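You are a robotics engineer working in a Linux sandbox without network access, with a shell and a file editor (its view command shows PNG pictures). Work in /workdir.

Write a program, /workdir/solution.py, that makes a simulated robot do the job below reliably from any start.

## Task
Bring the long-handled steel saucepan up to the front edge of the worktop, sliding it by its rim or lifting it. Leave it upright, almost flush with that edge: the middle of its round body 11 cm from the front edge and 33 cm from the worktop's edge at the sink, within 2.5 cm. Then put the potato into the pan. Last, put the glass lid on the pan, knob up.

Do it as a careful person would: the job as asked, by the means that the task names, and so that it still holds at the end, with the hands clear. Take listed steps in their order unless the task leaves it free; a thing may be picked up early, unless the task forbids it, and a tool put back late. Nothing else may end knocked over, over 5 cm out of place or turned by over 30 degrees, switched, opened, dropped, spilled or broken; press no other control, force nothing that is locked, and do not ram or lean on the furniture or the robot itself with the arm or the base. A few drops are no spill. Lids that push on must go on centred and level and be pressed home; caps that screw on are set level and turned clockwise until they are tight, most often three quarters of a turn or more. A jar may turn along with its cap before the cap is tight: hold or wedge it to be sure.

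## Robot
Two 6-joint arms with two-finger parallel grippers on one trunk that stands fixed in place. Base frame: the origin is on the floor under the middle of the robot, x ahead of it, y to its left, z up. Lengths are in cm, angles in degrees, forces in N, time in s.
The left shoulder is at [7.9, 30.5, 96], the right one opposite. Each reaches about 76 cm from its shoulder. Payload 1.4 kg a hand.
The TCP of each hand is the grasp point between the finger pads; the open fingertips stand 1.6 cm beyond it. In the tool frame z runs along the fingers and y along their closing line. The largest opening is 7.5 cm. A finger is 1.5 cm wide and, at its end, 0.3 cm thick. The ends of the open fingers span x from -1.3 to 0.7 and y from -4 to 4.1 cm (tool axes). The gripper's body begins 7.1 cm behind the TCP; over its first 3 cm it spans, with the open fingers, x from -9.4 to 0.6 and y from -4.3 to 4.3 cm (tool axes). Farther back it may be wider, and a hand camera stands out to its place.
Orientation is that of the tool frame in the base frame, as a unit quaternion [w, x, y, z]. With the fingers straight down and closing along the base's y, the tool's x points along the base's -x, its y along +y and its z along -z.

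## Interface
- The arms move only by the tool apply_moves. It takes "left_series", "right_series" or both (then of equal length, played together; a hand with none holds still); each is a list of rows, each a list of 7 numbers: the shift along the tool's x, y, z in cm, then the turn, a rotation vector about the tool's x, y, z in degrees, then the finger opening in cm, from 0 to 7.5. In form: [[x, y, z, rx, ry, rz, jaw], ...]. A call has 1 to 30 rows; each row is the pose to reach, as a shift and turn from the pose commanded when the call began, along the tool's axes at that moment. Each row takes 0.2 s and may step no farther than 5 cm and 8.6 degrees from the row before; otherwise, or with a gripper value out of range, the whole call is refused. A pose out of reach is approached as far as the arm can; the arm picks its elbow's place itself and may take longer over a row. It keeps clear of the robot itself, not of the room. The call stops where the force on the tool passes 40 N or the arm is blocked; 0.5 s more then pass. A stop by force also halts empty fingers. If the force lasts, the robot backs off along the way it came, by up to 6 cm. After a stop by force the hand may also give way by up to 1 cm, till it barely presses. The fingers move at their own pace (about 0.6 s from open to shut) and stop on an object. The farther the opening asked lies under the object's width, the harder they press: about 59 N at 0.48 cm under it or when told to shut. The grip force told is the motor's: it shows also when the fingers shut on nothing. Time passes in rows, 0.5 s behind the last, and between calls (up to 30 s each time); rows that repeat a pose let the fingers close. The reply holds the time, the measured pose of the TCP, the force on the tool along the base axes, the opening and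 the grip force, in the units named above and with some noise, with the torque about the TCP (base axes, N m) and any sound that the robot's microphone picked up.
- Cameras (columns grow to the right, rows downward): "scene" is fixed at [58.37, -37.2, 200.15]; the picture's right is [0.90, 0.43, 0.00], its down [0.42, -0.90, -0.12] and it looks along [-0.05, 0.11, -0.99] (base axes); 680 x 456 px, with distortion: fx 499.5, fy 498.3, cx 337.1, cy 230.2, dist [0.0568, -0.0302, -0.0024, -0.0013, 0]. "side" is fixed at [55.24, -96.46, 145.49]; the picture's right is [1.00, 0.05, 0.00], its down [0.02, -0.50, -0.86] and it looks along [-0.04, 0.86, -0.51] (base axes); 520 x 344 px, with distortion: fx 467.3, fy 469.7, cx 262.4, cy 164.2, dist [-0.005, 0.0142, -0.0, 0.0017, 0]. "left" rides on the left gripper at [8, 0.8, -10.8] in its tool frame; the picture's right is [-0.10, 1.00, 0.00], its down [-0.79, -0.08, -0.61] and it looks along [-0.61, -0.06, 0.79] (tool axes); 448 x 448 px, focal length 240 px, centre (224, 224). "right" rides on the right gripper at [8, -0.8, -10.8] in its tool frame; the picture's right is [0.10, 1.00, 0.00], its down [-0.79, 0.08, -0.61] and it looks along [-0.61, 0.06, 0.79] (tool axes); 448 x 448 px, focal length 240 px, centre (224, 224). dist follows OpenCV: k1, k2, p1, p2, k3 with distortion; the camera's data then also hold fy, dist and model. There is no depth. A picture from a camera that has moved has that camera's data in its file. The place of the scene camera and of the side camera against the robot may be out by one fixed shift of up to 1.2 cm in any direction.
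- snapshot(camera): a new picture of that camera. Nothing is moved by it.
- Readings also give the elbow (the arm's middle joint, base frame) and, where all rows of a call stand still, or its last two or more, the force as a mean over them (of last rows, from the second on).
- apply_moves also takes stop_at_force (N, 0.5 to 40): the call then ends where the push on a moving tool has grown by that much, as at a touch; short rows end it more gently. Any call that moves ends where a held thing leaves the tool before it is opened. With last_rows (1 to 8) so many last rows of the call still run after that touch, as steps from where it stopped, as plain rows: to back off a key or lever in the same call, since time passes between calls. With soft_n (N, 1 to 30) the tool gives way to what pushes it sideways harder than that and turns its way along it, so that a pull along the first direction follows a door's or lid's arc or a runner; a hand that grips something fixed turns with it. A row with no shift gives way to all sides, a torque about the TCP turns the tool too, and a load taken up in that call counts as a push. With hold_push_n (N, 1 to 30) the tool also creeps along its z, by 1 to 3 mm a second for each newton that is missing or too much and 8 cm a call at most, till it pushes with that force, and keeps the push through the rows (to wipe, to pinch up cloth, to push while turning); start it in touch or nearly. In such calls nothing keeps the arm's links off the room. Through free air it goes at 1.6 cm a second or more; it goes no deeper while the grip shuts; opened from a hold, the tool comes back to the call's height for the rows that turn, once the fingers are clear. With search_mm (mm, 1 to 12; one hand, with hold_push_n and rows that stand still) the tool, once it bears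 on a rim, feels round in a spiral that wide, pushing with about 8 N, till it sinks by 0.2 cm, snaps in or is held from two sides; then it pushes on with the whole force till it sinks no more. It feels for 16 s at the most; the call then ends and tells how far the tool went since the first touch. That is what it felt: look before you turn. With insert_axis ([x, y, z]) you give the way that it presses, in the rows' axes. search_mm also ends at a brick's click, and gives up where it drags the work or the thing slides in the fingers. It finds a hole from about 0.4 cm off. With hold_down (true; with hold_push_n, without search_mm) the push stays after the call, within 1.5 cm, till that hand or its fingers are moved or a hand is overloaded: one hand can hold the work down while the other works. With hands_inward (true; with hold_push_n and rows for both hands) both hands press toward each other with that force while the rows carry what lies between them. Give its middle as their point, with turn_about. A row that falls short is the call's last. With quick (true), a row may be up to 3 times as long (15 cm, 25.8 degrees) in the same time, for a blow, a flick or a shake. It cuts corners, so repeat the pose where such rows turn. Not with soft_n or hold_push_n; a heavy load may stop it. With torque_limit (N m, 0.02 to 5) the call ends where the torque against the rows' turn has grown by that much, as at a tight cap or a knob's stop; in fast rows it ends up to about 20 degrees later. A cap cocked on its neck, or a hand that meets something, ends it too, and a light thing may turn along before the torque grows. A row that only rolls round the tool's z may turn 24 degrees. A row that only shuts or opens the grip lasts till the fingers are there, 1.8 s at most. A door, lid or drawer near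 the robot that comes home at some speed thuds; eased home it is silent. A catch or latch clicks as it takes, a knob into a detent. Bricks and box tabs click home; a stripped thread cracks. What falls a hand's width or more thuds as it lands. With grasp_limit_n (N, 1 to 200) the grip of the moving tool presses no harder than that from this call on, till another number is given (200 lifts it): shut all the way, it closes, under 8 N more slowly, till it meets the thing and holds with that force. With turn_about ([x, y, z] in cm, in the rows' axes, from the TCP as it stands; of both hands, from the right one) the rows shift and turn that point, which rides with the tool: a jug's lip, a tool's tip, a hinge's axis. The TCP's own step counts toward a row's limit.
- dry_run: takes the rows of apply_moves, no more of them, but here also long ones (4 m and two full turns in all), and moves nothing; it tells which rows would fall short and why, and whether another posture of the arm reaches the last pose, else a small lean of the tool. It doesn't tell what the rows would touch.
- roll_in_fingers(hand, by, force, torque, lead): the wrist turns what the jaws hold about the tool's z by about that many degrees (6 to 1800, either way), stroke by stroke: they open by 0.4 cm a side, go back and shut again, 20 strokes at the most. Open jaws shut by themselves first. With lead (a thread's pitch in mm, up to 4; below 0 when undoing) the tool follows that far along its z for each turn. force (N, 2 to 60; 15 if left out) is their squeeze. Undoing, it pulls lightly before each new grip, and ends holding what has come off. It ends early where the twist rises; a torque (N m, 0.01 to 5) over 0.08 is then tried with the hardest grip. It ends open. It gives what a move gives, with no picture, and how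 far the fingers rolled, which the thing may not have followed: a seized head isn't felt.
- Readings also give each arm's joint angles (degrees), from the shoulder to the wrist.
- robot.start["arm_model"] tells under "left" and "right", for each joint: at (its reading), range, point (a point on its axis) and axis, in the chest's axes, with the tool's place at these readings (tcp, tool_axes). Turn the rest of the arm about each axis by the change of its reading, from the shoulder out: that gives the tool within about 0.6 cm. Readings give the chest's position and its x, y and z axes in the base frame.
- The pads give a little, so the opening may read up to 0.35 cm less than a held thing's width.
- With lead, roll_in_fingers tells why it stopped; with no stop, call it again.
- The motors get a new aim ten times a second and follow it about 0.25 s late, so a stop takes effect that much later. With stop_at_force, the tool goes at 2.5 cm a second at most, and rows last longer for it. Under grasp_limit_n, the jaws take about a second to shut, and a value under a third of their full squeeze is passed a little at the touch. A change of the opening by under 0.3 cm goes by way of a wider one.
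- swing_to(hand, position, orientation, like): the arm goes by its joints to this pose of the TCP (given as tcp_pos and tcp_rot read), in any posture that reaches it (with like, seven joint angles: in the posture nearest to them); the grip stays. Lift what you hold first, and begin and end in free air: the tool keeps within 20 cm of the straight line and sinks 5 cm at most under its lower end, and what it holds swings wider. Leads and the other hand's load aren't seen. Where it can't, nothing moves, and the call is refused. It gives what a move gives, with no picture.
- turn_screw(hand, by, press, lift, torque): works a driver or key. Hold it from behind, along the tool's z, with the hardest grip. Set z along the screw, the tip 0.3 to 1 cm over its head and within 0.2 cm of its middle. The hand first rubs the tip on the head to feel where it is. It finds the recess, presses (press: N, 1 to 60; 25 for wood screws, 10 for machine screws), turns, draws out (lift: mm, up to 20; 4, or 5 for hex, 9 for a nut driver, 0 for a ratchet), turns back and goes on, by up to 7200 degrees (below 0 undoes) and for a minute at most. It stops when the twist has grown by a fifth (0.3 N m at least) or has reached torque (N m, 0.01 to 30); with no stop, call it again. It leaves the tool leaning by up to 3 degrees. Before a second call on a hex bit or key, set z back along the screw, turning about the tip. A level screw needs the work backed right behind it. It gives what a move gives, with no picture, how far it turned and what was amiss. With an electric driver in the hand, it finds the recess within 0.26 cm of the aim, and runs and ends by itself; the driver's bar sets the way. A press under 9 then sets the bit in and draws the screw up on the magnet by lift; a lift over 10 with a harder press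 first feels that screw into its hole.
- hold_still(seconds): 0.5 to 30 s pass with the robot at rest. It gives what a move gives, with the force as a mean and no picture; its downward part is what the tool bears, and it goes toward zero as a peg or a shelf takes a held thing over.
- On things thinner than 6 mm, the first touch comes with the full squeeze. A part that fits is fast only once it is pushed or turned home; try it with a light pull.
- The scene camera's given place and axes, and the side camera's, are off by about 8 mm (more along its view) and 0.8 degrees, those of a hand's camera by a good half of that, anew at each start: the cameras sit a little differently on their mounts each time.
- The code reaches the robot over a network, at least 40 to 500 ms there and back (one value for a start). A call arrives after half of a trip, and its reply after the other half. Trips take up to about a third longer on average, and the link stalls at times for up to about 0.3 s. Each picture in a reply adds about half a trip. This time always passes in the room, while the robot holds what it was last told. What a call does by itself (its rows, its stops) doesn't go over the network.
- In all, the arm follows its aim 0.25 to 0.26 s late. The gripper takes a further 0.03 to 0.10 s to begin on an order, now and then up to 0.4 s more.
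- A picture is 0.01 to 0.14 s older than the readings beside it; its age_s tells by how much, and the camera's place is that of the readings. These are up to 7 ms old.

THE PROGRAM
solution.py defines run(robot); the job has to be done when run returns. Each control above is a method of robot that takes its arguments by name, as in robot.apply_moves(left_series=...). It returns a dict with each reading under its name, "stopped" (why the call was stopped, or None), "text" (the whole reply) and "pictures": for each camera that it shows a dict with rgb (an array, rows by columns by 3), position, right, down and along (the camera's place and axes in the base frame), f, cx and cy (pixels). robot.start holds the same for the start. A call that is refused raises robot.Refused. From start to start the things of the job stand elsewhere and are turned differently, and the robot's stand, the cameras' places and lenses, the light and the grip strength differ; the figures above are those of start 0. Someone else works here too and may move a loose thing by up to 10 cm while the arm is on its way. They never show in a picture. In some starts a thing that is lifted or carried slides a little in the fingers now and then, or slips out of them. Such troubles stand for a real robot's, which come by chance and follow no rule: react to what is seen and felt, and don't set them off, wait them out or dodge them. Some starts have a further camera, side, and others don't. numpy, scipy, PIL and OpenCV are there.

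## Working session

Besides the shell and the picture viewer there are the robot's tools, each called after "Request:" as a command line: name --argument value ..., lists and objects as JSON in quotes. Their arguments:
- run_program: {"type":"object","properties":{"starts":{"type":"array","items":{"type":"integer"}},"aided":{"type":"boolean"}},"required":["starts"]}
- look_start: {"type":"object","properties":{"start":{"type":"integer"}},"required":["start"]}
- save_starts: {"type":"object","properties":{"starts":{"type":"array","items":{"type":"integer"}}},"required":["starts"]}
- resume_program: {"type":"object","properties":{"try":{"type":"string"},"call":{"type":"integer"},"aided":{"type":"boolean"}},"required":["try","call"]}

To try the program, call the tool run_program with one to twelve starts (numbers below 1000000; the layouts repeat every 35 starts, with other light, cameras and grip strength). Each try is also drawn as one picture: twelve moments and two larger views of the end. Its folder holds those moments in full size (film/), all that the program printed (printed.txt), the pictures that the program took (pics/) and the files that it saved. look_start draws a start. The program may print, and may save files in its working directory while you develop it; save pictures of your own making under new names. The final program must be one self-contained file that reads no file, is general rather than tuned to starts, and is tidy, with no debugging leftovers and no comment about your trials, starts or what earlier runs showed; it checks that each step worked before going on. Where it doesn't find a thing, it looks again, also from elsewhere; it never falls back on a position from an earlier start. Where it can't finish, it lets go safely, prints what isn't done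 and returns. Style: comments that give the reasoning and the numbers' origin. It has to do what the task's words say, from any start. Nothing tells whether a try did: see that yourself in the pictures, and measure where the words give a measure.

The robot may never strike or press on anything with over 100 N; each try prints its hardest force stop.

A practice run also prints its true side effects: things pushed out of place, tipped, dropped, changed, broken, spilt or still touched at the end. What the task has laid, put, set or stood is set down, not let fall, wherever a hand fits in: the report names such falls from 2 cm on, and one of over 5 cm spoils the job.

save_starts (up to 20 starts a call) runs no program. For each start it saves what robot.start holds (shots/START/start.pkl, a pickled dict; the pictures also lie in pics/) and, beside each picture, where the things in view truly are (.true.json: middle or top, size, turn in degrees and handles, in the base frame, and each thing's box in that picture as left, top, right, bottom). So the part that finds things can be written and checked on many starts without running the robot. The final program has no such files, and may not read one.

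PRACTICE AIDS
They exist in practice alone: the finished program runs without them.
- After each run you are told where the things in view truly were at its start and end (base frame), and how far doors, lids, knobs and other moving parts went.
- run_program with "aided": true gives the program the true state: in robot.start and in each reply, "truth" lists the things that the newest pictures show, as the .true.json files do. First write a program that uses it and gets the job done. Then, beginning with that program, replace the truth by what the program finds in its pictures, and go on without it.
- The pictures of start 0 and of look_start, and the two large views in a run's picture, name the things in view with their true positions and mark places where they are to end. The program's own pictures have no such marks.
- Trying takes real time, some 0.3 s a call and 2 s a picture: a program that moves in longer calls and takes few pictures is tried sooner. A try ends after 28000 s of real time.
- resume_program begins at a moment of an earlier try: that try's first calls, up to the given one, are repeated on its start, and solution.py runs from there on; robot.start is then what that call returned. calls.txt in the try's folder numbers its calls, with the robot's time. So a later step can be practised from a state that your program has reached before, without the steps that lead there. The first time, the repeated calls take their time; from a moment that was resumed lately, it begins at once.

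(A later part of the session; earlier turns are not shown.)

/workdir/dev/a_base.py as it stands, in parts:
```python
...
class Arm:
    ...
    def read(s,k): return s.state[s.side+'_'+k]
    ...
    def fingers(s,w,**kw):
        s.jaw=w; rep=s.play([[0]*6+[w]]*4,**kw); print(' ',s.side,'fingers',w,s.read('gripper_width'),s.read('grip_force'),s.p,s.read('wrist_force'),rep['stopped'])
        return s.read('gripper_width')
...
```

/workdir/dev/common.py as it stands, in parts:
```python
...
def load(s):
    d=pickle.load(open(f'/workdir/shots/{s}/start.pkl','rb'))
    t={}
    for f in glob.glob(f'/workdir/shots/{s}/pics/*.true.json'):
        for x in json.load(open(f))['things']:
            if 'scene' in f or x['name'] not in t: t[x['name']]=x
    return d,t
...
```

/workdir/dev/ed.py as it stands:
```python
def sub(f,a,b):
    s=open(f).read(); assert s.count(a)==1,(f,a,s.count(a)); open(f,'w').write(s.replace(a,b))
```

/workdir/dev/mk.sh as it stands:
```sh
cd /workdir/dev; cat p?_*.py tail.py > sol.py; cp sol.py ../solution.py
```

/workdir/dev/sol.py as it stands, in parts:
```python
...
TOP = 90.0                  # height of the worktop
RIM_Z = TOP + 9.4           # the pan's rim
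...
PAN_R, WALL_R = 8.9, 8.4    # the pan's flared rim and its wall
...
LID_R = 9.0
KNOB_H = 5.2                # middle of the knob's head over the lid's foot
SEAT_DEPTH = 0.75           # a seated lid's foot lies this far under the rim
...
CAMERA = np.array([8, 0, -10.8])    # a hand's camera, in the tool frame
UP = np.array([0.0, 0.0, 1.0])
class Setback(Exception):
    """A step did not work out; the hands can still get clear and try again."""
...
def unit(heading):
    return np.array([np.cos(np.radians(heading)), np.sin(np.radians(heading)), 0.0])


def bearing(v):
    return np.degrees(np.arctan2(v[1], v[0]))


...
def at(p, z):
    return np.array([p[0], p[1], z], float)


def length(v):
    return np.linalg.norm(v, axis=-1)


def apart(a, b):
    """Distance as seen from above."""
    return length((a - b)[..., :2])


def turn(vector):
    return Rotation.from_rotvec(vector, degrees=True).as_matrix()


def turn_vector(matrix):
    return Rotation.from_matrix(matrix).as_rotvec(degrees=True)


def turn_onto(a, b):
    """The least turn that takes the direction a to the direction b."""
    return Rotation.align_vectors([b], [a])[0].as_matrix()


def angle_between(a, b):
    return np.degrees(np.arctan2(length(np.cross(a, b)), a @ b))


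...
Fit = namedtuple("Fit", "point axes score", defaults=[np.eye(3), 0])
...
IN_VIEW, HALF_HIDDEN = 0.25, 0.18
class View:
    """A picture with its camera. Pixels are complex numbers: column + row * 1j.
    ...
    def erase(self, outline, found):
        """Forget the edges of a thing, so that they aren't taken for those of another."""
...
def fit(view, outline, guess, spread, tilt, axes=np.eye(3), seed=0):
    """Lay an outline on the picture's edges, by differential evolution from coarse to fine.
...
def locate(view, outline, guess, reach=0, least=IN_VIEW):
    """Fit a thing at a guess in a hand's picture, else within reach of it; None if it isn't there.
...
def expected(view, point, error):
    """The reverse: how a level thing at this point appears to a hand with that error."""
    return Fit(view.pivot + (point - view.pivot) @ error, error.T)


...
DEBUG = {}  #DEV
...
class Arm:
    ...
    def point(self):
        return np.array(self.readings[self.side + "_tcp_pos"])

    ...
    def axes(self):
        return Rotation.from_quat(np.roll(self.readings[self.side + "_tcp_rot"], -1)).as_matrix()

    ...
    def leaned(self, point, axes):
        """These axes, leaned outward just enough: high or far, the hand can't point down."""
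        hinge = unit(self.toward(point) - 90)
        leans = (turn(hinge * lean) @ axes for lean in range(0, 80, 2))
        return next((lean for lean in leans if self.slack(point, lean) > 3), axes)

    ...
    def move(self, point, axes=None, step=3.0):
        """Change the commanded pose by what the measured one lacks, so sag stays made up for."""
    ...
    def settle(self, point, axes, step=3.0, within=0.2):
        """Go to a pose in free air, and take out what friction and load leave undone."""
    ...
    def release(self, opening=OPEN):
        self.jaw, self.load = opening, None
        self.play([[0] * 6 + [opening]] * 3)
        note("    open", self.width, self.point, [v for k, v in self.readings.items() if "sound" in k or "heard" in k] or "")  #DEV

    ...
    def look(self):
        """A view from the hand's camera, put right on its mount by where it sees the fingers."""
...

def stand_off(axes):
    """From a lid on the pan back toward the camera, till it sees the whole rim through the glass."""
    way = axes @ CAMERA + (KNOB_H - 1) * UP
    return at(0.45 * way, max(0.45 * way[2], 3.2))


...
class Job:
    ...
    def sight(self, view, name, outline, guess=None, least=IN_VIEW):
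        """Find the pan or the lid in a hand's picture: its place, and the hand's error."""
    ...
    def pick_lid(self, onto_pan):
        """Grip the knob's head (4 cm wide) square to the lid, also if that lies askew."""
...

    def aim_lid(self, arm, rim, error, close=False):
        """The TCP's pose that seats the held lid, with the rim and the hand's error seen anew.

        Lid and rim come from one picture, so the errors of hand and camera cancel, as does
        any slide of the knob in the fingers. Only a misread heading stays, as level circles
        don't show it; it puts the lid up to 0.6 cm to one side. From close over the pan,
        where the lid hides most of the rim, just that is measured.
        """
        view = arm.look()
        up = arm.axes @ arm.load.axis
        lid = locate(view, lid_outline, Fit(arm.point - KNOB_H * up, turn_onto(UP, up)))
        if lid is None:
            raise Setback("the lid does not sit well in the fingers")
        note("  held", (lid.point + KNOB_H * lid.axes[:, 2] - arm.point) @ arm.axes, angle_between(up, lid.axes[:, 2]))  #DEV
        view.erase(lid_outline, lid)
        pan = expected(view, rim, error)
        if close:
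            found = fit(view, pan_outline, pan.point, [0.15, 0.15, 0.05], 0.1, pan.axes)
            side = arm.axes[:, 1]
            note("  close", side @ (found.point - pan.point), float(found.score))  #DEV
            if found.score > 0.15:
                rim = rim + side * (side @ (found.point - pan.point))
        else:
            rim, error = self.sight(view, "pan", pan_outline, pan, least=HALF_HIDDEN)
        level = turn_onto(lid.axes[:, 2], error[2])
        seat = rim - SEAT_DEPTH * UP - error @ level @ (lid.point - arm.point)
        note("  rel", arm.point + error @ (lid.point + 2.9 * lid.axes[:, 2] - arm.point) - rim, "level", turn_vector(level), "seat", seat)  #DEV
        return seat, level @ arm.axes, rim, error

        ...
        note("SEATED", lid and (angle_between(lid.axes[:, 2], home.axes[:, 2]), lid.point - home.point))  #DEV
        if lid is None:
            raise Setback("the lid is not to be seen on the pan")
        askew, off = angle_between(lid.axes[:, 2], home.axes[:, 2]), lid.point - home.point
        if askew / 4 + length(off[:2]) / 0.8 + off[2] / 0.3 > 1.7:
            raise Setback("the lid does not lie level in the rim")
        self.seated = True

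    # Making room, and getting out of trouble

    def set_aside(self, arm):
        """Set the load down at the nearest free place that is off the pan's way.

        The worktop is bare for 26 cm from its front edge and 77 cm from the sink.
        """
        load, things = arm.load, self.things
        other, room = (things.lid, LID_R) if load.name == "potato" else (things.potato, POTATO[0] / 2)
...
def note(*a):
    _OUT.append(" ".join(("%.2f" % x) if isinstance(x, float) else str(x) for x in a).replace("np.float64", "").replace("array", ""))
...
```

Request:
run_program --starts '[432,433,434,435,436,437,438,439,440,441,442,443]' --aided true

```text
start 432: the program ran to its end; ended at 153 s after 101 calls; force stops 0; side effects: none; picture: runs/022_start432/film.png
truly, at the start (base frame, cm): saucepan middle [66.6, -26.7, 94.9], turned -90.0 degrees; long worktop top [47.0, 32.0, 90.0], turned -90.0 degrees; potato middle [47.3, -37.0, 92.6], turned -124.0 degrees; saucepan lid middle [49.3, 11.7, 92.9], turned 178.0 degrees; dishwasher start button middle [35.4, -33.5, 79.1], slid to -0.0 (shut 0.0, open 0.2); cutlery drawer middle [53.2, 50.5, 72.7], slid to 0.0 (shut 0.0, open 46.0); bottle brush middle [63.5, 20.0, 93.2], turned -92.0 degrees
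truly, at the end (base frame, cm): saucepan middle [50.3, -15.7, 94.9], turned -43.0 degrees; long worktop top [47.0, 32.0, 90.0], turned -90.0 degrees; potato middle [44.0, -10.1, 93.1], turned -147.0 degrees; saucepan lid middle [44.3, -10.0, 101.5], turned 154.0 degrees
truly, parts that move: dishwasher start button slides from 0 (shut) to 2 (open) mm: -0 at the start, -0 to -0 on the way, -0 at the end; cutlery drawer slides from 0 (shut) to 460 (open) mm: 0 at the start, 0 to 0 on the way, 0 at the end; dishwasher program dial turns from 0 (shut) to 240 (open) degrees: 0 at the start, 0 to 0 on the way, 0 at the end
Looking again: the pan is not where it was
Done: the pan stands at the front edge, with the potato in it and the lid on.

start 433: the program ran to its end; ended at 172 s after 114 calls; force stops 0; side effects: none; picture: runs/022_start433/film.png
truly, at the start (base frame, cm): saucepan middle [67.3, -15.0, 94.9], turned -90.0 degrees; long worktop top [47.0, 42.0, 90.0], turned -90.0 degrees; potato middle [50.2, -26.8, 92.6], turned -62.0 degrees; saucepan lid middle [48.6, 14.1, 92.9], turned 172.0 degrees; dishwasher start button middle [35.4, -23.6, 79.1], slid to -0.0 (shut 0.0, open 0.2); bottle brush middle [63.5, 30.0, 93.2], turned -92.0 degrees; cutlery drawer middle [53.2, 60.5, 72.7], slid to 0.0 (shut 0.0, open 46.0); dish brush middle [70.5, 27.0, 92.0], turned -86.0 degrees
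truly, at the end (base frame, cm): saucepan middle [47.9, -7.0, 94.9], turned -50.0 degrees; long worktop top [47.0, 42.0, 90.0], turned -90.0 degrees; potato middle [41.4, -1.8, 93.1], turned 42.0 degrees; saucepan lid middle [42.5, -0.6, 101.6], turned 153.0 degrees
truly, parts that move: dishwasher start button slides from 0 (shut) to 2 (open) mm: -0 at the start, -0 to -0 on the way, -0 at the end; cutlery drawer slides from 0 (shut) to 460 (open) mm: 0 at the start, 0 to 0 on the way, 0 at the end; dishwasher program dial turns from 0 (shut) to 240 (open) degrees: 0 at the start, 0 to 0 on the way, 0 at the end
Done: the pan stands at the front edge, with the potato in it and the lid on.

start 434: the program ran to its end; ended at 129 s after 88 calls; force stops 0; side effects: none; picture: runs/022_start434/film.png
truly, at the start (base frame, cm): saucepan middle [65.6, 9.3, 94.9], turned -90.0 degrees; long worktop top [42.0, 67.0, 90.0], turned -90.0 degrees; potato middle [48.0, -1.0, 92.6], turned 171.0 degrees; saucepan lid middle [45.0, 48.0, 92.9], turned -90.0 degrees; colander tray middle [55.5, -45.5, 85.2], turned -90.0 degrees; dishwasher power button middle [30.4, 35.1, 79.1], slid to -0.0 (shut 0.0, open 0.2); dishwasher program dial middle [29.5, 29.3, 79.7], turned to 0.0 degrees (shut 0.0, open 240.0); waste cover middle [62.2, -44.2, 67.6], turned -90.0 degrees; bottle brush middle [58.5, 55.0, 93.2], turned -92.0 degrees; dish brush middle [65.5, 52.0, 92.0], turned -86.0 degrees
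truly, at the end (base frame, cm): saucepan middle [46.3, 19.7, 94.9], turned -32.0 degrees; long worktop top [42.0, 67.0, 90.0], turned -90.0 degrees; potato middle [38.8, 24.1, 93.1], turned 172.0 degrees; saucepan lid middle [39.1, 24.1, 101.6], turned -123.0 degrees; bottle brush middle [58.5, 55.0, 93.2], turned -92.0 degrees; colander tray middle [55.5, -45.5, 85.2], turned -90.0 degrees
truly, parts that move: dishwasher power button slides from 0 (shut) to 2 (open) mm: -0 at the start, -0 to -0 on the way, -0 at the end; dishwasher program dial turns from 0 (shut) to 240 (open) degrees: 0 at the start, 0 to 0 on the way, 0 at the end; tap spout turns from 0 (shut) to 50 (open) degrees: 0 at the start, 0 to 0 on the way, 0 at the end
Done: the pan stands at the front edge, with the potato in it and the lid on.

start 435: the program ran to its end; ended at 157 s after 91 calls; force stops 0; side effects: none; picture: runs/022_start435/film.png
truly, at the start (base frame, cm): saucepan middle [66.7, -33.2, 94.9], turned -90.0 degrees; long worktop top [47.0, 22.0, 90.0], turned -90.0 degrees; potato middle [39.1, -47.7, 92.6], turned 107.0 degrees; saucepan lid middle [48.1, 6.9, 92.9], turned -85.0 degrees; dishwasher start button middle [35.4, -43.5, 79.1], slid to -0.0 (shut 0.0, open 0.2); bottle brush middle [63.5, 10.0, 93.2], turned -92.0 degrees; cutlery drawer middle [53.2, 40.5, 72.7], slid to 0.0 (shut 0.0, open 46.0); dishwasher program dial middle [34.5, -15.7, 79.7], turned to 0.0 degrees (shut 0.0, open 240.0)
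truly, at the end (base frame, cm): saucepan middle [47.6, -27.4, 94.9], turned -58.0 degrees; long worktop top [47.0, 22.0, 90.0], turned -90.0 degrees; potato middle [43.6, -20.2, 93.1], turned -157.0 degrees; saucepan lid middle [43.1, -20.4, 101.5], turned -114.0 degrees
truly, parts that move: dishwasher start button slides from 0 (shut) to 2 (open) mm: -0 at the start, -0 to -0 on the way, -0 at the end; cutlery drawer slides from 0 (shut) to 460 (open) mm: 0 at the start, 0 to 0 on the way, 0 at the end; dishwasher program dial turns from 0 (shut) to 240 (open) degrees: 0 at the start, 0 to 0 on the way, 0 at the end; dishwasher power button slides from 0 (shut) to 2 (open) mm: -0 at the start, -0 to -0 on the way, -0 at the end
Done: the pan stands at the front edge, with the potato in it and the lid on.

start 436: the program ran to its end; ended at 213 s after 129 calls; force stops 0; side effects: none; picture: runs/022_start436/film.png
truly, at the start (base frame, cm): saucepan middle [68.1, -20.4, 94.9], turned -90.0 degrees; long worktop top [47.0, 42.0, 90.0], turned -90.0 degrees; potato middle [43.7, -24.5, 92.6], turned -166.0 degrees; saucepan lid middle [49.5, 20.3, 92.9], turned -91.0 degrees; dishwasher start button middle [35.4, -23.6, 79.1], slid to -0.0 (shut 0.0, open 0.2); dishwasher program dial middle [34.5, 4.3, 79.7], turned to 0.0 degrees (shut 0.0, open 240.0); bottle brush middle [63.5, 30.0, 93.2], turned -92.0 degrees; cutlery drawer middle [53.2, 60.5, 72.7], slid to 0.0 (shut 0.0, open 46.0); dish brush middle [70.5, 27.0, 92.0], turned -86.0 degrees
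truly, at the end (base frame, cm): saucepan middle [49.4, -6.6, 94.9], turned -49.0 degrees; long worktop top [47.0, 42.0, 90.0], turned -90.0 degrees; potato middle [43.7, -0.1, 93.1], turned -134.0 degrees; saucepan lid middle [44.0, -0.4, 101.6], turned -118.0 degrees
truly, parts that move: dishwasher start button slides from 0 (shut) to 2 (open) mm: -0 at the start, -0 to -0 on the way, -0 at the end; dishwasher program dial turns from 0 (shut) to 240 (open) degrees: 0 at the start, 0 to 0 on the way, 0 at the end; cutlery drawer slides from 0 (shut) to 460 (open) mm: 0 at the start, 0 to 0 on the way, 0 at the end; dishwasher power button slides from 0 (shut) to 2 (open) mm: -0 at the start, -0 to -0 on the way, -0 at the end
Looking again: the pan has been moved
Done: the pan stands at the front edge, with the potato in it and the lid on.

start 437: the program ran to its end; ended at 133 s after 87 calls; force stops 0; side effects: none; picture: runs/022_start437/film.png
truly, at the start (base frame, cm): saucepan middle [66.6, -20.7, 94.9], turned -90.0 degrees; long worktop top [47.0, 37.0, 90.0], turned -90.0 degrees; potato middle [39.6, -30.3, 92.6], turned 98.0 degrees; saucepan lid middle [50.0, 18.0, 92.9], turned -90.0 degrees; dishwasher start button middle [35.4, -28.5, 79.1], slid to -0.0 (shut 0.0, open 0.2); bottle brush middle [63.5, 25.0, 93.2], turned -92.0 degrees; dishwasher power button middle [35.4, 5.1, 79.1], slid to -0.0 (shut 0.0, open 0.2); dishwasher program dial middle [34.5, -0.7, 79.7], turned to 0.0 degrees (shut 0.0, open 240.0); dish brush middle [70.5, 22.0, 92.0], turned -86.0 degrees
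truly, at the end (base frame, cm): saucepan middle [48.9, -11.0, 94.9], turned -59.0 degrees; potato middle [44.7, -3.8, 93.1], turned 38.0 degrees; saucepan lid middle [44.7, -3.8, 101.6], turned -116.0 degrees
truly, parts that move: dishwasher start button slides from 0 (shut) to 2 (open) mm: -0 at the start, -0 to -0 on the way, -0 at the end; dishwasher power button slides from 0 (shut) to 2 (open) mm: -0 at the start, -0 to -0 on the way, -0 at the end; dishwasher program dial turns from 0 (shut) to 240 (open) degrees: 0 at the start, 0 to 0 on the way, 0 at the end
Done: the pan stands at the front edge, with the potato in it and the lid on.

start 438: the program ran to its end; ended at 137 s after 92 calls; force stops 0; side effects: none; picture: runs/022_start438/film.png
truly, at the start (base frame, cm): saucepan middle [73.3, -28.8, 94.9], turned -90.0 degrees; long worktop top [52.0, 27.0, 90.0], turned -90.0 degrees; potato middle [51.9, -36.8, 92.6], turned -178.0 degrees; saucepan lid middle [53.9, 4.4, 92.9], turned 4.0 degrees; dishwasher program dial middle [39.5, -10.8, 79.7], turned to 0.0 degrees (shut 0.0, open 240.0); dishwasher power button middle [40.4, -5.0, 79.1], slid to -0.0 (shut 0.0, open 0.2); cutlery drawer middle [58.2, 45.5, 72.7], slid to 0.0 (shut 0.0, open 46.0); bottle brush middle [68.5, 15.0, 93.2], turned -92.0 degrees
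truly, at the end (base frame, cm): saucepan middle [55.3, -19.3, 94.9], turned -30.0 degrees; long worktop top [52.0, 27.0, 90.0], turned -90.0 degrees; potato middle [48.5, -15.1, 93.1], turned -153.0 degrees; saucepan lid middle [48.2, -15.1, 101.5], turned 1.0 degrees
truly, parts that move: dishwasher program dial turns from 0 (shut) to 240 (open) degrees: 0 at the start, 0 to 0 on the way, 0 at the end; dishwasher power button slides from 0 (shut) to 2 (open) mm: -0 at the start, -0 to -0 on the way, -0 at the end; cutlery drawer slides from 0 (shut) to 460 (open) mm: 0 at the start, 0 to 0 on the way, 0 at the end
Done: the pan stands at the front edge, with the potato in it and the lid on.

start 439: the program ran to its end; ended at 148 s after 93 calls; force stops 0; side effects: none; picture: runs/022_start439/film.png
truly, at the start (base frame, cm): saucepan middle [67.5, -15.8, 94.9], turned -90.0 degrees; long worktop top [47.0, 42.0, 90.0], turned -90.0 degrees; potato middle [51.5, -25.7, 92.6], turned -140.0 degrees; saucepan lid middle [48.7, 22.7, 92.9], turned -94.0 degrees; dishwasher start button middle [35.4, -23.6, 79.1], slid to -0.0 (shut 0.0, open 0.2); dishwasher program dial middle [34.5, 4.3, 79.7], turned to 0.0 degrees (shut 0.0, open 240.0); bottle brush middle [63.5, 30.0, 93.2], turned -92.0 degrees; cutlery drawer middle [53.2, 60.5, 72.7], slid to 0.0 (shut 0.0, open 46.0); dish brush middle [70.5, 27.0, 92.0], turned -86.0 degrees
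truly, at the end (base frame, cm): saucepan middle [49.9, -4.1, 94.9], turned -31.0 degrees; long worktop top [47.0, 42.0, 90.0], turned -90.0 degrees; potato middle [43.6, 0.7, 93.1], turned -133.0 degrees; saucepan lid middle [42.8, 0.2, 101.5], turned -123.0 degrees
truly, parts that move: dishwasher start button slides from 0 (shut) to 2 (open) mm: -0 at the start, -0 to -0 on the way, -0 at the end; dishwasher program dial turns from 0 (shut) to 240 (open) degrees: 0 at the start, 0 to 0 on the way, 0 at the end; cutlery drawer slides from 0 (shut) to 460 (open) mm: 0 at the start, 0 to 0 on the way, 0 at the end
Done: the pan stands at the front edge, with the potato in it and the lid on.

start 440: the program ran to its end; ended at 174 s after 89 calls; force stops 0; side effects: none; picture: runs/022_start440/film.png
truly, at the start (base frame, cm): saucepan middle [67.9, -18.3, 94.9], turned -90.0 degrees; long worktop top [47.0, 42.0, 90.0], turned -90.0 degrees; potato middle [47.5, -26.3, 92.6], turned 64.0 degrees; saucepan lid middle [48.2, 23.7, 92.9], turned -169.0 degrees; dishwasher start button middle [35.4, -23.6, 79.1], slid to -0.0 (shut 0.0, open 0.2); dishwasher program dial middle [34.5, 4.3, 79.7], turned to 0.0 degrees (shut 0.0, open 240.0); bottle brush middle [63.5, 30.0, 93.2], turned -92.0 degrees; cutlery drawer middle [53.2, 60.5, 72.7], slid to 0.0 (shut 0.0, open 46.0); dish brush middle [70.5, 27.0, 92.0], turned -86.0 degrees
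truly, at the end (base frame, cm): saucepan middle [50.1, -6.1, 94.9], turned -43.0 degrees; long worktop top [47.0, 42.0, 90.0], turned -90.0 degrees; potato middle [43.9, -0.7, 93.1], turned 42.0 degrees; saucepan lid middle [44.0, -0.6, 101.6], turned 164.0 degrees
truly, parts that move: dishwasher start button slides from 0 (shut) to 2 (open) mm: -0 at the start, -0 to -0 on the way, -0 at the end; dishwasher program dial turns from 0 (shut) to 240 (open) degrees: 0 at the start, 0 to 0 on the way, 0 at the end; cutlery drawer slides from 0 (shut) to 460 (open) mm: 0 at the start, 0 to 0 on the way, 0 at the end
Done: the pan stands at the front edge, with the potato in it and the lid on.

start 441: the program ran to its end; ended at 160 s after 112 calls; force stops 0; side effects: none; picture: runs/022_start441/film.png
truly, at the start (base frame, cm): saucepan middle [68.9, -11.8, 94.9], turned -90.0 degrees; long worktop top [52.0, 47.0, 90.0], turned -90.0 degrees; potato middle [49.4, -22.6, 92.6], turned 178.0 degrees; saucepan lid middle [53.0, 22.7, 92.9], turned 78.0 degrees; dishwasher power button middle [40.4, 15.1, 79.1], slid to -0.0 (shut 0.0, open 0.2); dishwasher program dial middle [39.5, 9.3, 79.7], turned to 0.0 degrees (shut 0.0, open 240.0); bottle brush middle [68.5, 35.0, 93.2], turned -92.0 degrees
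truly, at the end (base frame, cm): saucepan middle [53.1, -2.0, 94.9], turned -63.0 degrees; long worktop top [52.0, 47.0, 90.0], turned -90.0 degrees; potato middle [50.1, 6.4, 93.1], turned -134.0 degrees; saucepan lid middle [49.4, 5.3, 101.6], turned 55.0 degrees
truly, parts that move: dishwasher power button slides from 0 (shut) to 2 (open) mm: -0 at the start, -0 to -0 on the way, -0 at the end; dishwasher program dial turns from 0 (shut) to 240 (open) degrees: 0 at the start, 0 to 0 on the way, 0 at the end
Done: the pan stands at the front edge, with the potato in it and the lid on.

start 442: the program ran to its end; ended at 219 s after 141 calls; force stops 0; side effects: none; picture: runs/022_start442/film.png
truly, at the start (base frame, cm): saucepan middle [68.9, -26.6, 94.9], turned -90.0 degrees; long worktop top [47.0, 27.0, 90.0], turned -90.0 degrees; potato middle [52.8, -43.4, 92.6], turned 2.0 degrees; saucepan lid middle [48.5, 3.2, 92.9], turned 81.0 degrees; dishwasher start button middle [35.4, -38.6, 79.1], slid to -0.0 (shut 0.0, open 0.2); dishwasher program dial middle [34.5, -10.8, 79.7], turned to 0.0 degrees (shut 0.0, open 240.0); cutlery drawer middle [53.2, 45.5, 72.7], slid to 0.0 (shut 0.0, open 46.0); bottle brush middle [63.5, 15.0, 93.2], turned -92.0 degrees
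truly, at the end (base frame, cm): saucepan middle [50.2, -19.8, 94.9], turned -33.0 degrees; long worktop top [47.0, 27.0, 90.0], turned -90.0 degrees; potato middle [42.3, -15.2, 93.1], turned 18.0 degrees; saucepan lid middle [43.2, -15.1, 101.5], turned 69.0 degrees
truly, parts that move: dishwasher start button slides from 0 (shut) to 2 (open) mm: -0 at the start, -0 to -0 on the way, -0 at the end; dishwasher program dial turns from 0 (shut) to 240 (open) degrees: 0 at the start, 0 to 0 on the way, 0 at the end; cutlery drawer slides from 0 (shut) to 460 (open) mm: 0 at the start, 0 to 0 on the way, 0 at the end
Looking again: the lid slipped out of the fingers
Looking again: the lid is not where it was
Done: the pan stands at the front edge, with the potato in it and the lid on.

start 443: the program ran to its end; ended at 162 s after 91 calls; force stops 0; side effects: none; picture: runs/022_start443/film.png
truly, at the start (base frame, cm): saucepan middle [68.7, -34.3, 94.9], turned -90.0 degrees; long worktop top [47.0, 22.0, 90.0], turned -90.0 degrees; potato middle [38.7, -46.9, 92.6], turned -125.0 degrees; saucepan lid middle [49.0, 5.4, 92.9], turned -3.0 degrees; dishwasher start button middle [35.4, -43.5, 79.1], slid to -0.0 (shut 0.0, open 0.2); bottle brush middle [63.5, 10.0, 93.2], turned -92.0 degrees; dishwasher program dial middle [34.5, -15.7, 79.7], turned to 0.0 degrees (shut 0.0, open 240.0); cutlery drawer middle [53.2, 40.5, 72.7], slid to 0.0 (shut 0.0, open 46.0); dishwasher power button middle [35.4, -9.9, 79.1], slid to -0.0 (shut 0.0, open 0.2)
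truly, at the end (base frame, cm): saucepan middle [47.7, -26.5, 94.9], turned -60.0 degrees; long worktop top [47.0, 22.0, 90.0], turned -90.0 degrees; potato middle [43.1, -19.8, 93.1], turned 18.0 degrees; saucepan lid middle [43.6, -19.3, 101.6], turned -27.0 degrees
truly, parts that move: dishwasher start button slides from 0 (shut) to 2 (open) mm: -0 at the start, -0 to -0 on the way, -0 at the end; dishwasher program dial turns from 0 (shut) to 240 (open) degrees: 0 at the start, 0 to 0 on the way, 0 at the end; cutlery drawer slides from 0 (shut) to 460 (open) mm: 0 at the start, 0 to 0 on the way, 0 at the end; dishwasher power button slides from 0 (shut) to 2 (open) mm: -0 at the start, -0 to -0 on the way, -0 at the end
Done: the pan stands at the front edge, with the potato in it and the lid on.
```

```bash
cd /workdir/dev; python3 w6.py '022_*'; python3 w6.py '022_start433' v | head -1; cd ../runs; grep -h SEATED 022_*/notes.txt | cut -c1-70; for s in 436 442; do echo == $s; grep "^#\|STEP\|SETB\|grip" 022_start$s/notes.txt | cut -c1-130; done
```

```text
9 13 [-0.43 -0.07  0.08  0.08] [0.6  0.56 0.22 0.3 ] [1.44 1.21 0.41 0.57]
10 12 [-0.34 -0.06  0.06  0.07] [0.64 0.55 0.25 0.31] [1.44 1.11 0.5  0.56]
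7 12 [-0.34 -0.06  0.12  0.04] [0.64 0.55 0.25 0.37] [1.44 1.11 0.51 0.73]
433 pan [-1.44 -0.64] [0.41 0.36] ato [-1.44 -0.64] [0.41 0.36] lid [-1.44 -0.64] [0.35 0.49]
SEATED ((0.904374133072267), ([-0.15,  0.16, -0.13]))
SEATED ((1.8679065306555989), ([-0.27,  0.06,  0.09]))
SEATED ((0.6620315705000986), ([-0.07,  0.09,  0.  ]))
SEATED ((0.41933897276166354), ([-0.03, -0.02, -0.09]))
SEATED ((0.9522129022225929), ([ 0.17,  0.08, -0.05]))
SEATED ((0.16563774557957375), ([-0.02,  0.12,  0.01]))
SEATED ((0.2246486544720758), ([ 0.01,  0.05, -0.1 ]))
SEATED ((0.9647693298552324), ([-0.1 , -0.06, -0.07]))
SEATED ((1.1822789379261183), ([-0.12, -0.06,  0.06]))
SEATED ((1.3525345494680057), ([-0.16,  0.1 , -0.02]))
SEATED ((0.37648350575583883), ([-0.05,  0.15, -0.01]))
SEATED ((0.45828496849012124), ([ 0.1 ,  0.  , -0.02]))
== 436
#7 scene t 10.90 pan [ 68.1 -12.1  94.9] y-90 t0 pot [ 43.7 -24.5  92.6] y-166 t0 lid [49.5 20.3 92.9] y-91 t0
STEP slide_pan
#10 right t 18.90 pan [ 68.1 -12.1  94.9] y-90 t0 pot [ 43.7 -24.5  92.6] y-166 t0 lid [49.5 20.3 92.9] y-91 t0
#14 right t 24.50 pan [ 68.1 -12.1  94.9] y-90 t0 pot [ 43.7 -24.5  92.6] y-166 t0 lid [49.5 20.3 92.9] y-91 t0
    grip 0.76 38.70 [63.29 -4.94 98.51]
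#26 scene t 48.70 pan [43.15 -0.03 94.9 ] y-48 t0 pot [ 43.7 -24.5  92.6] y-166 t0 lid [49.5 20.3 92.9] y-91 t0
STEP put_potato
#29 right t 54.70 pan [44.05 -5.84 94.9 ] y-49 t0 pot [ 43.7 -24.5  92.6] y-166 t0 lid [49.5 20.3 92.9] y-91 t0
#33 right t 58.70 pan [44.35 -8.54 94.9 ] y-49 t0 pot [ 43.7 -24.5  92.6] y-166 t0 lid [49.5 20.3 92.9] y-91 t0
#36 right t 61.10 pan [44.35 -8.54 94.9 ] y-49 t0 pot [ 43.7 -24.5  92.6] y-166 t0 lid [49.5 20.3 92.9] y-91 t0
    grip 6.54 36.60 [ 42.83 -24.87  92.32]
#42 right t 70.90 pan [44.35 -8.54 94.9 ] y-49 t0 pot [ 40.9  -2.7 105.7] y-134 t11 lid [49.5 20.3 92.9] y-91 t0
SETBACK the pan has been moved
#47 right t 81.80 pan [44.35 -8.54 94.9 ] y-49 t0 pot [ 43.3 -24.2  92.6] y-164 t0 lid [49.5 20.3 92.9] y-91 t0
#53 scene t 90.00 pan [44.35 -8.54 94.9 ] y-49 t0 pot [ 43.3 -24.2  92.6] y-164 t0 lid [49.5 20.3 92.9] y-91 t0
STEP slide_pan
#56 right t 100.80 pan [44.35 -8.54 94.9 ] y-49 t0 pot [ 43.3 -24.2  92.6] y-164 t0 lid [49.5 20.3 92.9] y-91 t0
#60 right t 108.00 pan [44.35 -8.54 94.9 ] y-49 t0 pot [ 43.3 -24.2  92.6] y-164 t0 lid [49.5 20.3 92.9] y-91 t0
    grip 0.72 43.00 [ 45.76 -16.39  98.34]
#70 scene t 126.90 pan [43.95 -0.34 94.9 ] y-49 t0 pot [ 43.3 -24.2  92.6] y-164 t0 lid [49.5 20.3 92.9] y-91 t0
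STEP put_potato
#73 right t 132.90 pan [43.95 -0.34 94.9 ] y-49 t0 pot [ 43.3 -24.2  92.6] y-164 t0 lid [49.5 20.3 92.9] y-91 t0
#77 right t 136.50 pan [43.95 -0.34 94.9 ] y-49 t0 pot [ 43.3 -24.2  92.6] y-164 t0 lid [49.5 20.3 92.9] y-91 t0
#80 right t 138.70 pan [43.95 -0.34 94.9 ] y-49 t0 pot [ 43.3 -24.2  92.6] y-164 t0 lid [49.5 20.3 92.9] y-91 t0
    grip 6.54 36.60 [ 42.52 -24.49  92.46]
#86 right t 148.10 pan [43.95 -0.34 94.9 ] y-49 t0 pot [ 41.5  -2.7 105.4] y-135 t11 lid [49.5 20.3 92.9] y-91 t0
#90 right t 154.80 pan [43.95 -0.34 94.9 ] y-49 t0 pot [43.7 -0.4 93.3] y-135 t7 lid [49.5 20.3 92.9] y-91 t0
#96 scene t 165.10 pan [43.95 -0.34 94.9 ] y-49 t0 pot [43.7 -0.1 93.1] y-134 t8 lid [49.5 20.3 92.9] y-91 t0
STEP put_lid
#100 left t 171.70 pan [43.95 -0.34 94.9 ] y-49 t0 pot [43.7 -0.1 93.1] y-134 t8 lid [49.5 20.3 92.9] y-91 t0
#103 left t 175.60 pan [43.95 -0.34 94.9 ] y-49 t0 pot [43.7 -0.1 93.1] y-134 t8 lid [49.5 20.3 92.9] y-91 t0
#105 left t 178.60 pan [43.95 -0.34 94.9 ] y-49 t0 pot [43.7 -0.1 93.1] y-134 t8 lid [49.5 20.3 92.9] y-91 t0
#107 left t 180.90 pan [43.95 -0.34 94.9 ] y-49 t0 pot [43.7 -0.1 93.1] y-134 t8 lid [49.5 20.3 92.9] y-91 t0
    grip 3.95 53.20 [49.73 19.96 95.18]
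#114 left t 191.60 pan [43.95 -0.34 94.9 ] y-49 t0 pot [43.7 -0.1 93.1] y-134 t8 lid [ 39.5   3.2 105. ] y-118 t0
#117 left t 196.10 pan [43.95 -0.34 94.9 ] y-49 t0 pot [43.7 -0.1 93.1] y-134 t8 lid [ 44.1  -0.3 103.6] y-118 t1
#122 left t 202.00 pan [43.95 -0.34 94.9 ] y-49 t0 pot [43.7 -0.1 93.1] y-134 t8 lid [ 44.   -0.4 101.7] y-118 t1
#126 left t 206.20 pan [43.95 -0.34 94.9 ] y-49 t0 pot [43.7 -0.1 93.1] y-134 t8 lid [ 44.   -0.4 101.6] y-118 t0
#129 scene t 212.40 pan [43.95 -0.34 94.9 ] y-49 t0 pot [43.7 -0.1 93.1] y-134 t8 lid [ 44.   -0.4 101.6] y-118 t0
== 442
#7 scene t 10.60 pan [ 68.9 -18.3  94.9] y-90 t0 pot [ 52.8 -43.4  92.6] y2 t0 lid [48.5  3.2 92.9] y81 t0
STEP move_lid_aside
#10 left t 18.50 pan [ 68.9 -18.3  94.9] y-90 t0 pot [ 52.8 -43.4  92.6] y2 t0 lid [48.5  3.2 92.9] y81 t0
#12 left t 21.60 pan [ 68.9 -18.3  94.9] y-90 t0 pot [ 52.8 -43.4  92.6] y2 t0 lid [48.5  3.2 92.9] y81 t0
#14 left t 24.30 pan [ 68.9 -18.3  94.9] y-90 t0 pot [ 52.8 -43.4  92.6] y2 t0 lid [48.5  3.2 92.9] y81 t0
    grip 4.00 50.60 [48.18  2.46 96.06]
SETBACK the lid slipped out of the fingers
#22 scene t 38.00 pan [ 68.9 -18.3  94.9] y-90 t0 pot [ 52.8 -43.4  92.6] y2 t0 lid [48.4  3.3 92.9] y82 t0
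STEP move_lid_aside
#26 left t 45.40 pan [ 68.9 -18.3  94.9] y-90 t0 pot [ 52.8 -43.4  92.6] y2 t0 lid [48.4  3.3 92.9] y82 t0
#29 left t 48.90 pan [ 68.9 -18.3  94.9] y-90 t0 pot [ 52.8 -43.4  92.6] y2 t0 lid [44.4 -2.1 92.9] y82 t0
SETBACK the lid is not where it was
#33 scene t 56.80 pan [ 68.9 -18.3  94.9] y-90 t0 pot [ 52.8 -43.4  92.6] y2 t0 lid [44.4 -2.1 92.9] y82 t0
STEP move_lid_aside
#37 left t 64.60 pan [ 68.9 -18.3  94.9] y-90 t0 pot [ 52.8 -43.4  92.6] y2 t0 lid [44.4 -2.1 92.9] y82 t0
#40 left t 68.00 pan [ 68.9 -18.3  94.9] y-90 t0 pot [ 52.8 -43.4  92.6] y2 t0 lid [44.4 -2.1 92.9] y82 t0
#42 left t 70.50 pan [ 68.9 -18.3  94.9] y-90 t0 pot [ 52.8 -43.4  92.6] y2 t0 lid [44.4 -2.1 92.9] y82 t0
    grip 4.02 49.70 [44.17 -3.05 96.22]
#50 left t 80.80 pan [ 68.9 -18.3  94.9] y-90 t0 pot [ 52.8 -43.4  92.6] y2 t0 lid [43.5  6.8 93.3] y90 t3
#55 scene t 89.00 pan [ 68.9 -18.3  94.9] y-90 t0 pot [ 52.8 -43.4  92.6] y2 t0 lid [43.5  6.7 92.9] y90 t0
STEP slide_pan
#59 right t 96.90 pan [ 68.9 -18.3  94.9] y-90 t0 pot [ 52.8 -43.4  92.6] y2 t0 lid [43.5  6.7 92.9] y90 t0
#63 right t 102.30 pan [ 68.9 -18.3  94.9] y-90 t0 pot [ 52.8 -43.4  92.6] y2 t0 lid [43.5  6.7 92.9] y90 t0
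    grip 0.76 28.60 [ 64.8  -10.91  98.77]
#75 scene t 126.80 pan [ 43.24 -15.28  94.9 ] y-33 t0 pot [ 52.8 -43.4  92.6] y2 t0 lid [43.5  6.7 92.9] y90 t0
STEP put_potato
#79 right t 133.40 pan [ 43.24 -15.28  94.9 ] y-33 t0 pot [ 52.8 -43.4  92.6] y2 t0 lid [43.5  6.7 92.9] y90 t0
#82 right t 136.30 pan [ 43.24 -15.28  94.9 ] y-33 t0 pot [ 52.8 -43.4  92.6] y2 t0 lid [43.5  6.7 92.9] y90 t0
#86 right t 139.70 pan [ 43.24 -15.28  94.9 ] y-33 t0 pot [ 52.8 -43.4  92.6] y2 t0 lid [43.5  6.7 92.9] y90 t0
    grip 6.46 38.60 [ 52.16 -43.82  92.31]
#94 right t 151.60 pan [ 43.24 -15.28  94.9 ] y-33 t0 pot [ 40.3 -17.4 105.4] y21 t12 lid [43.5  6.7 92.9] y90 t0
#99 right t 159.10 pan [ 43.24 -15.28  94.9 ] y-33 t0 pot [ 43.3 -15.2  93.8] y21 t16 lid [43.5  6.7 92.9] y90 t0
#105 scene t 169.00 pan [ 43.24 -15.28  94.9 ] y-33 t0 pot [ 42.3 -15.2  93.1] y18 t0 lid [43.5  6.7 92.9] y90 t0
STEP put_lid
#109 right t 177.60 pan [ 43.24 -15.28  94.9 ] y-33 t0 pot [ 42.3 -15.2  93.1] y18 t0 lid [43.5  6.7 92.9] y90 t0
#112 right t 180.70 pan [ 43.24 -15.28  94.9 ] y-33 t0 pot [ 42.3 -15.2  93.1] y18 t0 lid [43.5  6.7 92.9] y90 t0
#114 right t 183.10 pan [ 43.24 -15.28  94.9 ] y-33 t0 pot [ 42.3 -15.2  93.1] y18 t0 lid [43.5  6.7 92.9] y90 t0
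#116 right t 184.90 pan [ 43.24 -15.28  94.9 ] y-33 t0 pot [ 42.3 -15.2  93.1] y18 t0 lid [43.5  6.7 92.9] y90 t0
    grip 3.95 50.40 [43.67  7.52 96.25]
#125 right t 197.60 pan [ 43.24 -15.28  94.9 ] y-33 t0 pot [ 42.3 -15.2  93.1] y18 t0 lid [ 37.6 -17.3 106.1] y69 t1
#128 right t 201.80 pan [ 43.24 -15.28  94.9 ] y-33 t0 pot [ 42.3 -15.2  93.1] y18 t0 lid [ 43.3 -15.2 103.5] y69 t1
#136 right t 209.90 pan [ 43.24 -15.28  94.9 ] y-33 t0 pot [ 42.3 -15.2  93.1] y18 t0 lid [ 43.2 -15.1 101.6] y69 t1
#139 right t 213.70 pan [ 43.24 -15.28  94.9 ] y-33 t0 pot [ 42.3 -15.2  93.1] y18 t0 lid [ 43.2 -15.1 101.5] y69 t0
#141 scene t 218.60 pan [ 43.24 -15.28  94.9 ] y-33 t0 pot [ 42.3 -15.2  93.1] y18 t0 lid [ 43.2 -15.1 101.5] y69 t0
```

```bash
cd /workdir/dev; grep -h "^  close" ../runs/01[23]_*/notes.txt ../runs/02*/notes.txt | awk '{print $3}' | sort -n | paste -sd' '
cat > w8.py <<'EOF'
from common import *
import glob,re,sys
import sol as S
from sol import *
from multiprocessing import Pool
def one(d):
    L=pickle.load(open(d+'/log.pkl','rb')); N=open(d+'/notes.txt').read().split('\n')
    i=max(k for k,l in enumerate(N) if l.startswith('  close'))
    n1=[l for l in N[:i] if l.startswith('#')][-1].split()[0][1:]; n2=[l for l in N[i:] if l.startswith('#')][0].split()[0][1:]
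    out=[]
    for n in (n1,n2):
        e=[e for e in L if e.get('n')==int(n)][0]; s=e['cam']; p=np.array(e['st'][s+'_tcp_pos'])
        v=View(e['pic'],p); lid=locate(v,lid_outline,Fit(p-KNOB_H*UP))
        if lid is None: out+=[-1]*3; continue
        v.erase(lid_outline,lid); T=e['T']
        pan=np.array(T['saucepan']['centre'])-8.3*unit(T['saucepan']['yaw']); pan[2]=RIM_Z
        rel=pan-(np.array(T['saucepan lid']['centre'])-2.9*UP)
        g=lid.point+lid.axes@(rel if n==n1 else SEAT_DEPTH*UP)
        f=lambda q:fit(v,pan_outline,q,0.3,1,lid.axes).score
        out+=[f(g),max(f(g+3*unit(a)) for a in range(0,360,60)),max(f(g+7*unit(a)) for a in range(0,360,60))]
    return d[-12:],np.array(out)
if __name__=='__main__':
    with Pool(2) as P:
        for r in P.imap(one,sorted(glob.glob('/workdir/runs/02[12]_*'))): print(*r)
EOF
time python3 w8.py
```

```text
0.13 0.15 0.16 0.16 0.19 0.19 0.20 0.20 0.20 0.21 0.21 0.23 0.23 0.23 0.24 0.24 0.24 0.24 0.24 0.25 0.25 0.25 0.26 0.26 0.26 0.27 0.28 0.29 0.29 0.29 0.30 0.30 0.30 0.31 0.32 0.33 0.34
021_start420 [0.29 0.27 0.08 0.11 0.09 0.05]
021_start421 [0.35 0.23 0.06 0.07 0.06 0.05]
021_start422 [0.16 0.19 0.04 0.09 0.04 0.05]
021_start423 [0.27 0.23 0.13 0.12 0.12 0.09]
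021_start424 [0.27 0.27 0.08 0.12 0.13 0.1 ]
021_start425 [0.3  0.26 0.05 0.11 0.15 0.1 ]
021_start426 [0.28 0.13 0.07 0.11 0.07 0.04]
021_start427 [0.29 0.21 0.09 0.11 0.14 0.09]
021_start428 [0.23 0.19 0.07 0.08 0.07 0.11]
021_start429 [0.22 0.17 0.04 0.13 0.07 0.06]
021_start430 [0.26 0.18 0.02 0.1  0.05 0.04]
021_start431 [0.3  0.24 0.12 0.1  0.1  0.09]
022_start432 [0.28 0.28 0.17 0.13 0.07 0.05]
022_start433 [0.13 0.18 0.07 0.11 0.1  0.12]
022_start434 [0.18 0.19 0.03 0.09 0.09 0.04]
022_start435 [0.29 0.21 0.07 0.11 0.1  0.08]
022_start436 [0.31 0.25 0.09 0.1  0.14 0.11]
022_start437 [0.24 0.25 0.13 0.11 0.13 0.09]
022_start438 [0.28 0.21 0.04 0.09 0.06 0.04]
022_start439 [0.22 0.22 0.07 0.12 0.08 0.08]
022_start440 [0.29 0.27 0.08 0.12 0.12 0.11]
022_start441 [0.22 0.15 0.05 0.08 0.07 0.07]
022_start442 [0.32 0.22 0.04 0.13 0.08 0.04]
022_start443 [0.34 0.23 0.07 0.09 0.08 0.08]
real	1m58.706s
user	3m45.457s
sys	0m6.510s
```

```bash
cd /workdir/dev; python3 - <<'EOF'
s=open('p4_job.py').read()
a=s.index('    def aim_lid('); b=s.index('    # Making room')
new='''    def aim_lid(self, arm, aim, close=False):
        """Renew the aim for the held lid. With close, None if no rim shows under the lid.

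        Lid and rim come from one picture, so the errors of hand and camera cancel, as does
        any slide of the knob in the fingers. Only a misread heading stays, as level circles
        don't show it; it puts the lid up to 0.6 cm to one side. From close over the pan,
        where the lid hides most of the rim, just that is measured.
        """
        view = arm.look()
        up = arm.axes @ arm.load.axis
        lid = locate(view, lid_outline, Fit(arm.point - KNOB_H * up, turn_onto(UP, up)))
        if lid is None:
            raise Setback("the lid does not sit well in the fingers")
        note("  held", (lid.point + KNOB_H * lid.axes[:, 2] - arm.point) @ arm.axes, angle_between(up, lid.axes[:, 2]))  #DEV
        view.erase(lid_outline, lid)
        pan = expected(view, aim.rim, aim.error)
        if close:
            found = fit(view, pan_outline, pan.point, [0.15, 0.15, 0.05], 0.1, pan.axes)
            side = arm.axes[:, 1]
            note("  close", side @ (found.point - pan.point), float(found.score))  #DEV
            if DEBUG.get("noclose"): return None  #DEV
            if found.score < 0.15:
                return None
            rim = aim.rim + side * (side @ (found.point - pan.point))
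        else:
            rim, error = self.sight(view, "pan", pan_outline, pan, least=HALF_HIDDEN)
            aim = aim._replace(rim=rim, error=error, viewpoint=(arm.point, arm.axes))
        level = turn_onto(lid.axes[:, 2], aim.error[2])
        seat = rim - SEAT_DEPTH * UP - aim.error @ level @ (lid.point - arm.point)
        note("  rel", arm.point + aim.error @ (lid.point + 2.9 * lid.axes[:, 2] - arm.point) - rim, "level", turn_vector(level), "seat", seat)  #DEV
        return aim._replace(seat=seat, axes=level @ arm.axes)

    def line_up_lid(self, arm, aim):
        """Level the lid and look again, till the aim stays as it is."""
        for _ in range(4):
            arm.settle(aim.lookout, aim.axes, 2, within=0.4)
            aim = self.aim_lid(arm, aim)
            if length(turn_vector(aim.axes @ arm.axes.T)) < 2 and length(aim.lookout - arm.point) < 1:
                break
        return aim

    def put_lid(self):
        arm, axes = self.pick_lid(True)
        self.brought.add("lid")
        grip, things, start = arm.load, self.things, arm.point
        axes = turn(UP * (bearing(axes[:, 2]) - bearing(grip.axes[:, 2]))) @ grip.axes

        # The grip has told how far the hand's height and tilt are misread: up to 3 cm and 7 degrees.
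        rim = things.pan + (grip.point[2] - TOP - KNOB_H) * UP
        aim = LidAim(rim + (KNOB_H - SEAT_DEPTH) * UP, axes, rim, turn_onto(axes @ grip.axis, UP), None)

        arm.settle(start + 2 * UP, grip.axes, 1, within=0.7)
        if not things.covered:    # come up 3 cm clear of the pan's flared rim
            lacking = PAN_R + LID_R + 3 - apart(start, things.pan)
            start += max(lacking, 0) * unit(bearing(start - things.pan))
        high = at(start, aim.lookout[2] + 1.5)    # room for the lid to tilt, if the hand has to lean
        arm.settle(high, arm.leaned(high, grip.axes), 2, within=0.7)
        aim = self.line_up_lid(arm, aim)

        # If no rim shows from close by, the pan may have been moved: back to where all of it is seen.
        arm.settle(aim.seat + 2 * UP, aim.axes, 1.5, within=0.3)
        aim = self.aim_lid(arm, aim, close=True) or self.line_up_lid(arm, aim)

        # The rim's flare centres the lid from 0.4 cm off; the last step presses it home.
        arm.settle(aim.seat + 1.8 * UP, aim.axes, 1.5, within=0.15)
        for height in (0.6, -0.1, -0.3):
            arm.move(aim.seat + height * UP, aim.axes, 0.5)
        arm.look()  #DEV
        arm.release()
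        self.check_seat(arm, aim)

    def check_seat(self, arm, aim):
        """Compare the lid with the rim, as that was seen from the same spot.

        A lid caught on the rim lies 4 degrees askew, 0.8 cm aside and 0.3 cm high. These three
        signs then add up to 3; for a seated lid the fit's noise makes about 1 at most.
        """
        arm.settle(*aim.viewpoint, 1.5, within=0.4)
        view = arm.look()
        home = expected(view, aim.rim - SEAT_DEPTH * UP, aim.error)
        lid = locate(view, lid_outline, home)
        note("SEATED", lid and (angle_between(lid.axes[:, 2], home.axes[:, 2]), lid.point - home.point))  #DEV
        if lid is None:
            raise Setback("the lid is not to be seen on the pan")
        askew, off = angle_between(lid.axes[:, 2], home.axes[:, 2]), lid.point - home.point
        if askew / 4 + length(off[:2]) / 0.8 + off[2] / 0.3 > 1.7:
            raise Setback("the lid does not lie level in the rim")
        self.seated = True

'''
open('p4_job.py','w').write(s[:a]+new+s[b:])
from ed import sub
sub('p3_plan.py','''def stand_off(axes):
    """From a lid on the pan back toward the camera, till it sees the whole rim through the glass."""
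    way = axes @ CAMERA + (KNOB_H - 1) * UP
    return at(0.45 * way, max(0.45 * way[2], 3.2))
''','''class LidAim(namedtuple("LidAim", "seat axes rim error viewpoint")):
    """The TCP's pose that seats the held lid; the rim and the hand's error as seen from a viewpoint."""

    @property
    def lookout(self):
        """From the seat back toward the camera, till it sees the whole rim through the glass."""
        way = self.axes @ CAMERA + (KNOB_H - 1) * UP
        return self.seat + at(0.45 * way, max(0.45 * way[2], 3.2))
''')
EOF
sh mk.sh; grep -n stand_off sol.py; cd ..; python3 -B -c "import solution"; echo 'DEBUG["noclose"]=True' >> solution.py
```

```text
(no output)
```

Request:
run_program --starts '[444]' --aided true

```text
start 444: the program ran to its end; ended at 143 s after 86 calls; force stops 0; side effects: none; picture: runs/023_start444/film.png
truly, at the start (base frame, cm): saucepan middle [66.5, -27.1, 94.9], turned -90.0 degrees; long worktop top [42.0, 27.0, 90.0], turned -90.0 degrees; potato middle [47.2, -42.9, 92.6], turned -139.0 degrees; saucepan lid middle [45.0, 8.0, 92.9], turned -90.0 degrees; dishwasher start button middle [30.4, -38.6, 79.1], slid to -0.0 (shut 0.0, open 0.2); bottle brush middle [58.5, 15.0, 93.2], turned -92.0 degrees; cutlery drawer middle [48.2, 45.5, 72.7], slid to 0.0 (shut 0.0, open 46.0); dish brush middle [65.5, 12.0, 92.0], turned -86.0 degrees; dishwasher program dial middle [29.5, -10.8, 79.7], turned to 0.0 degrees (shut 0.0, open 240.0)
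truly, at the end (base frame, cm): saucepan middle [46.1, -19.1, 94.9], turned -32.0 degrees; long worktop top [42.0, 27.0, 90.0], turned -90.0 degrees; potato middle [39.3, -14.7, 93.1], turned -151.0 degrees; saucepan lid middle [39.0, -14.7, 101.5], turned -112.0 degrees; cutlery drawer middle [48.2, 45.5, 72.7], slid to 0.0 (shut 0.0, open 46.0)
truly, parts that move: dishwasher start button slides from 0 (shut) to 2 (open) mm: -0 at the start, -0 to -0 on the way, -0 at the end; cutlery drawer slides from 0 (shut) to 460 (open) mm: 0 at the start, 0 to 0 on the way, 0 at the end; dishwasher program dial turns from 0 (shut) to 240 (open) degrees: 0 at the start, 0 to 0 on the way, 0 at the end
Done: the pan stands at the front edge, with the potato in it and the lid on.
```

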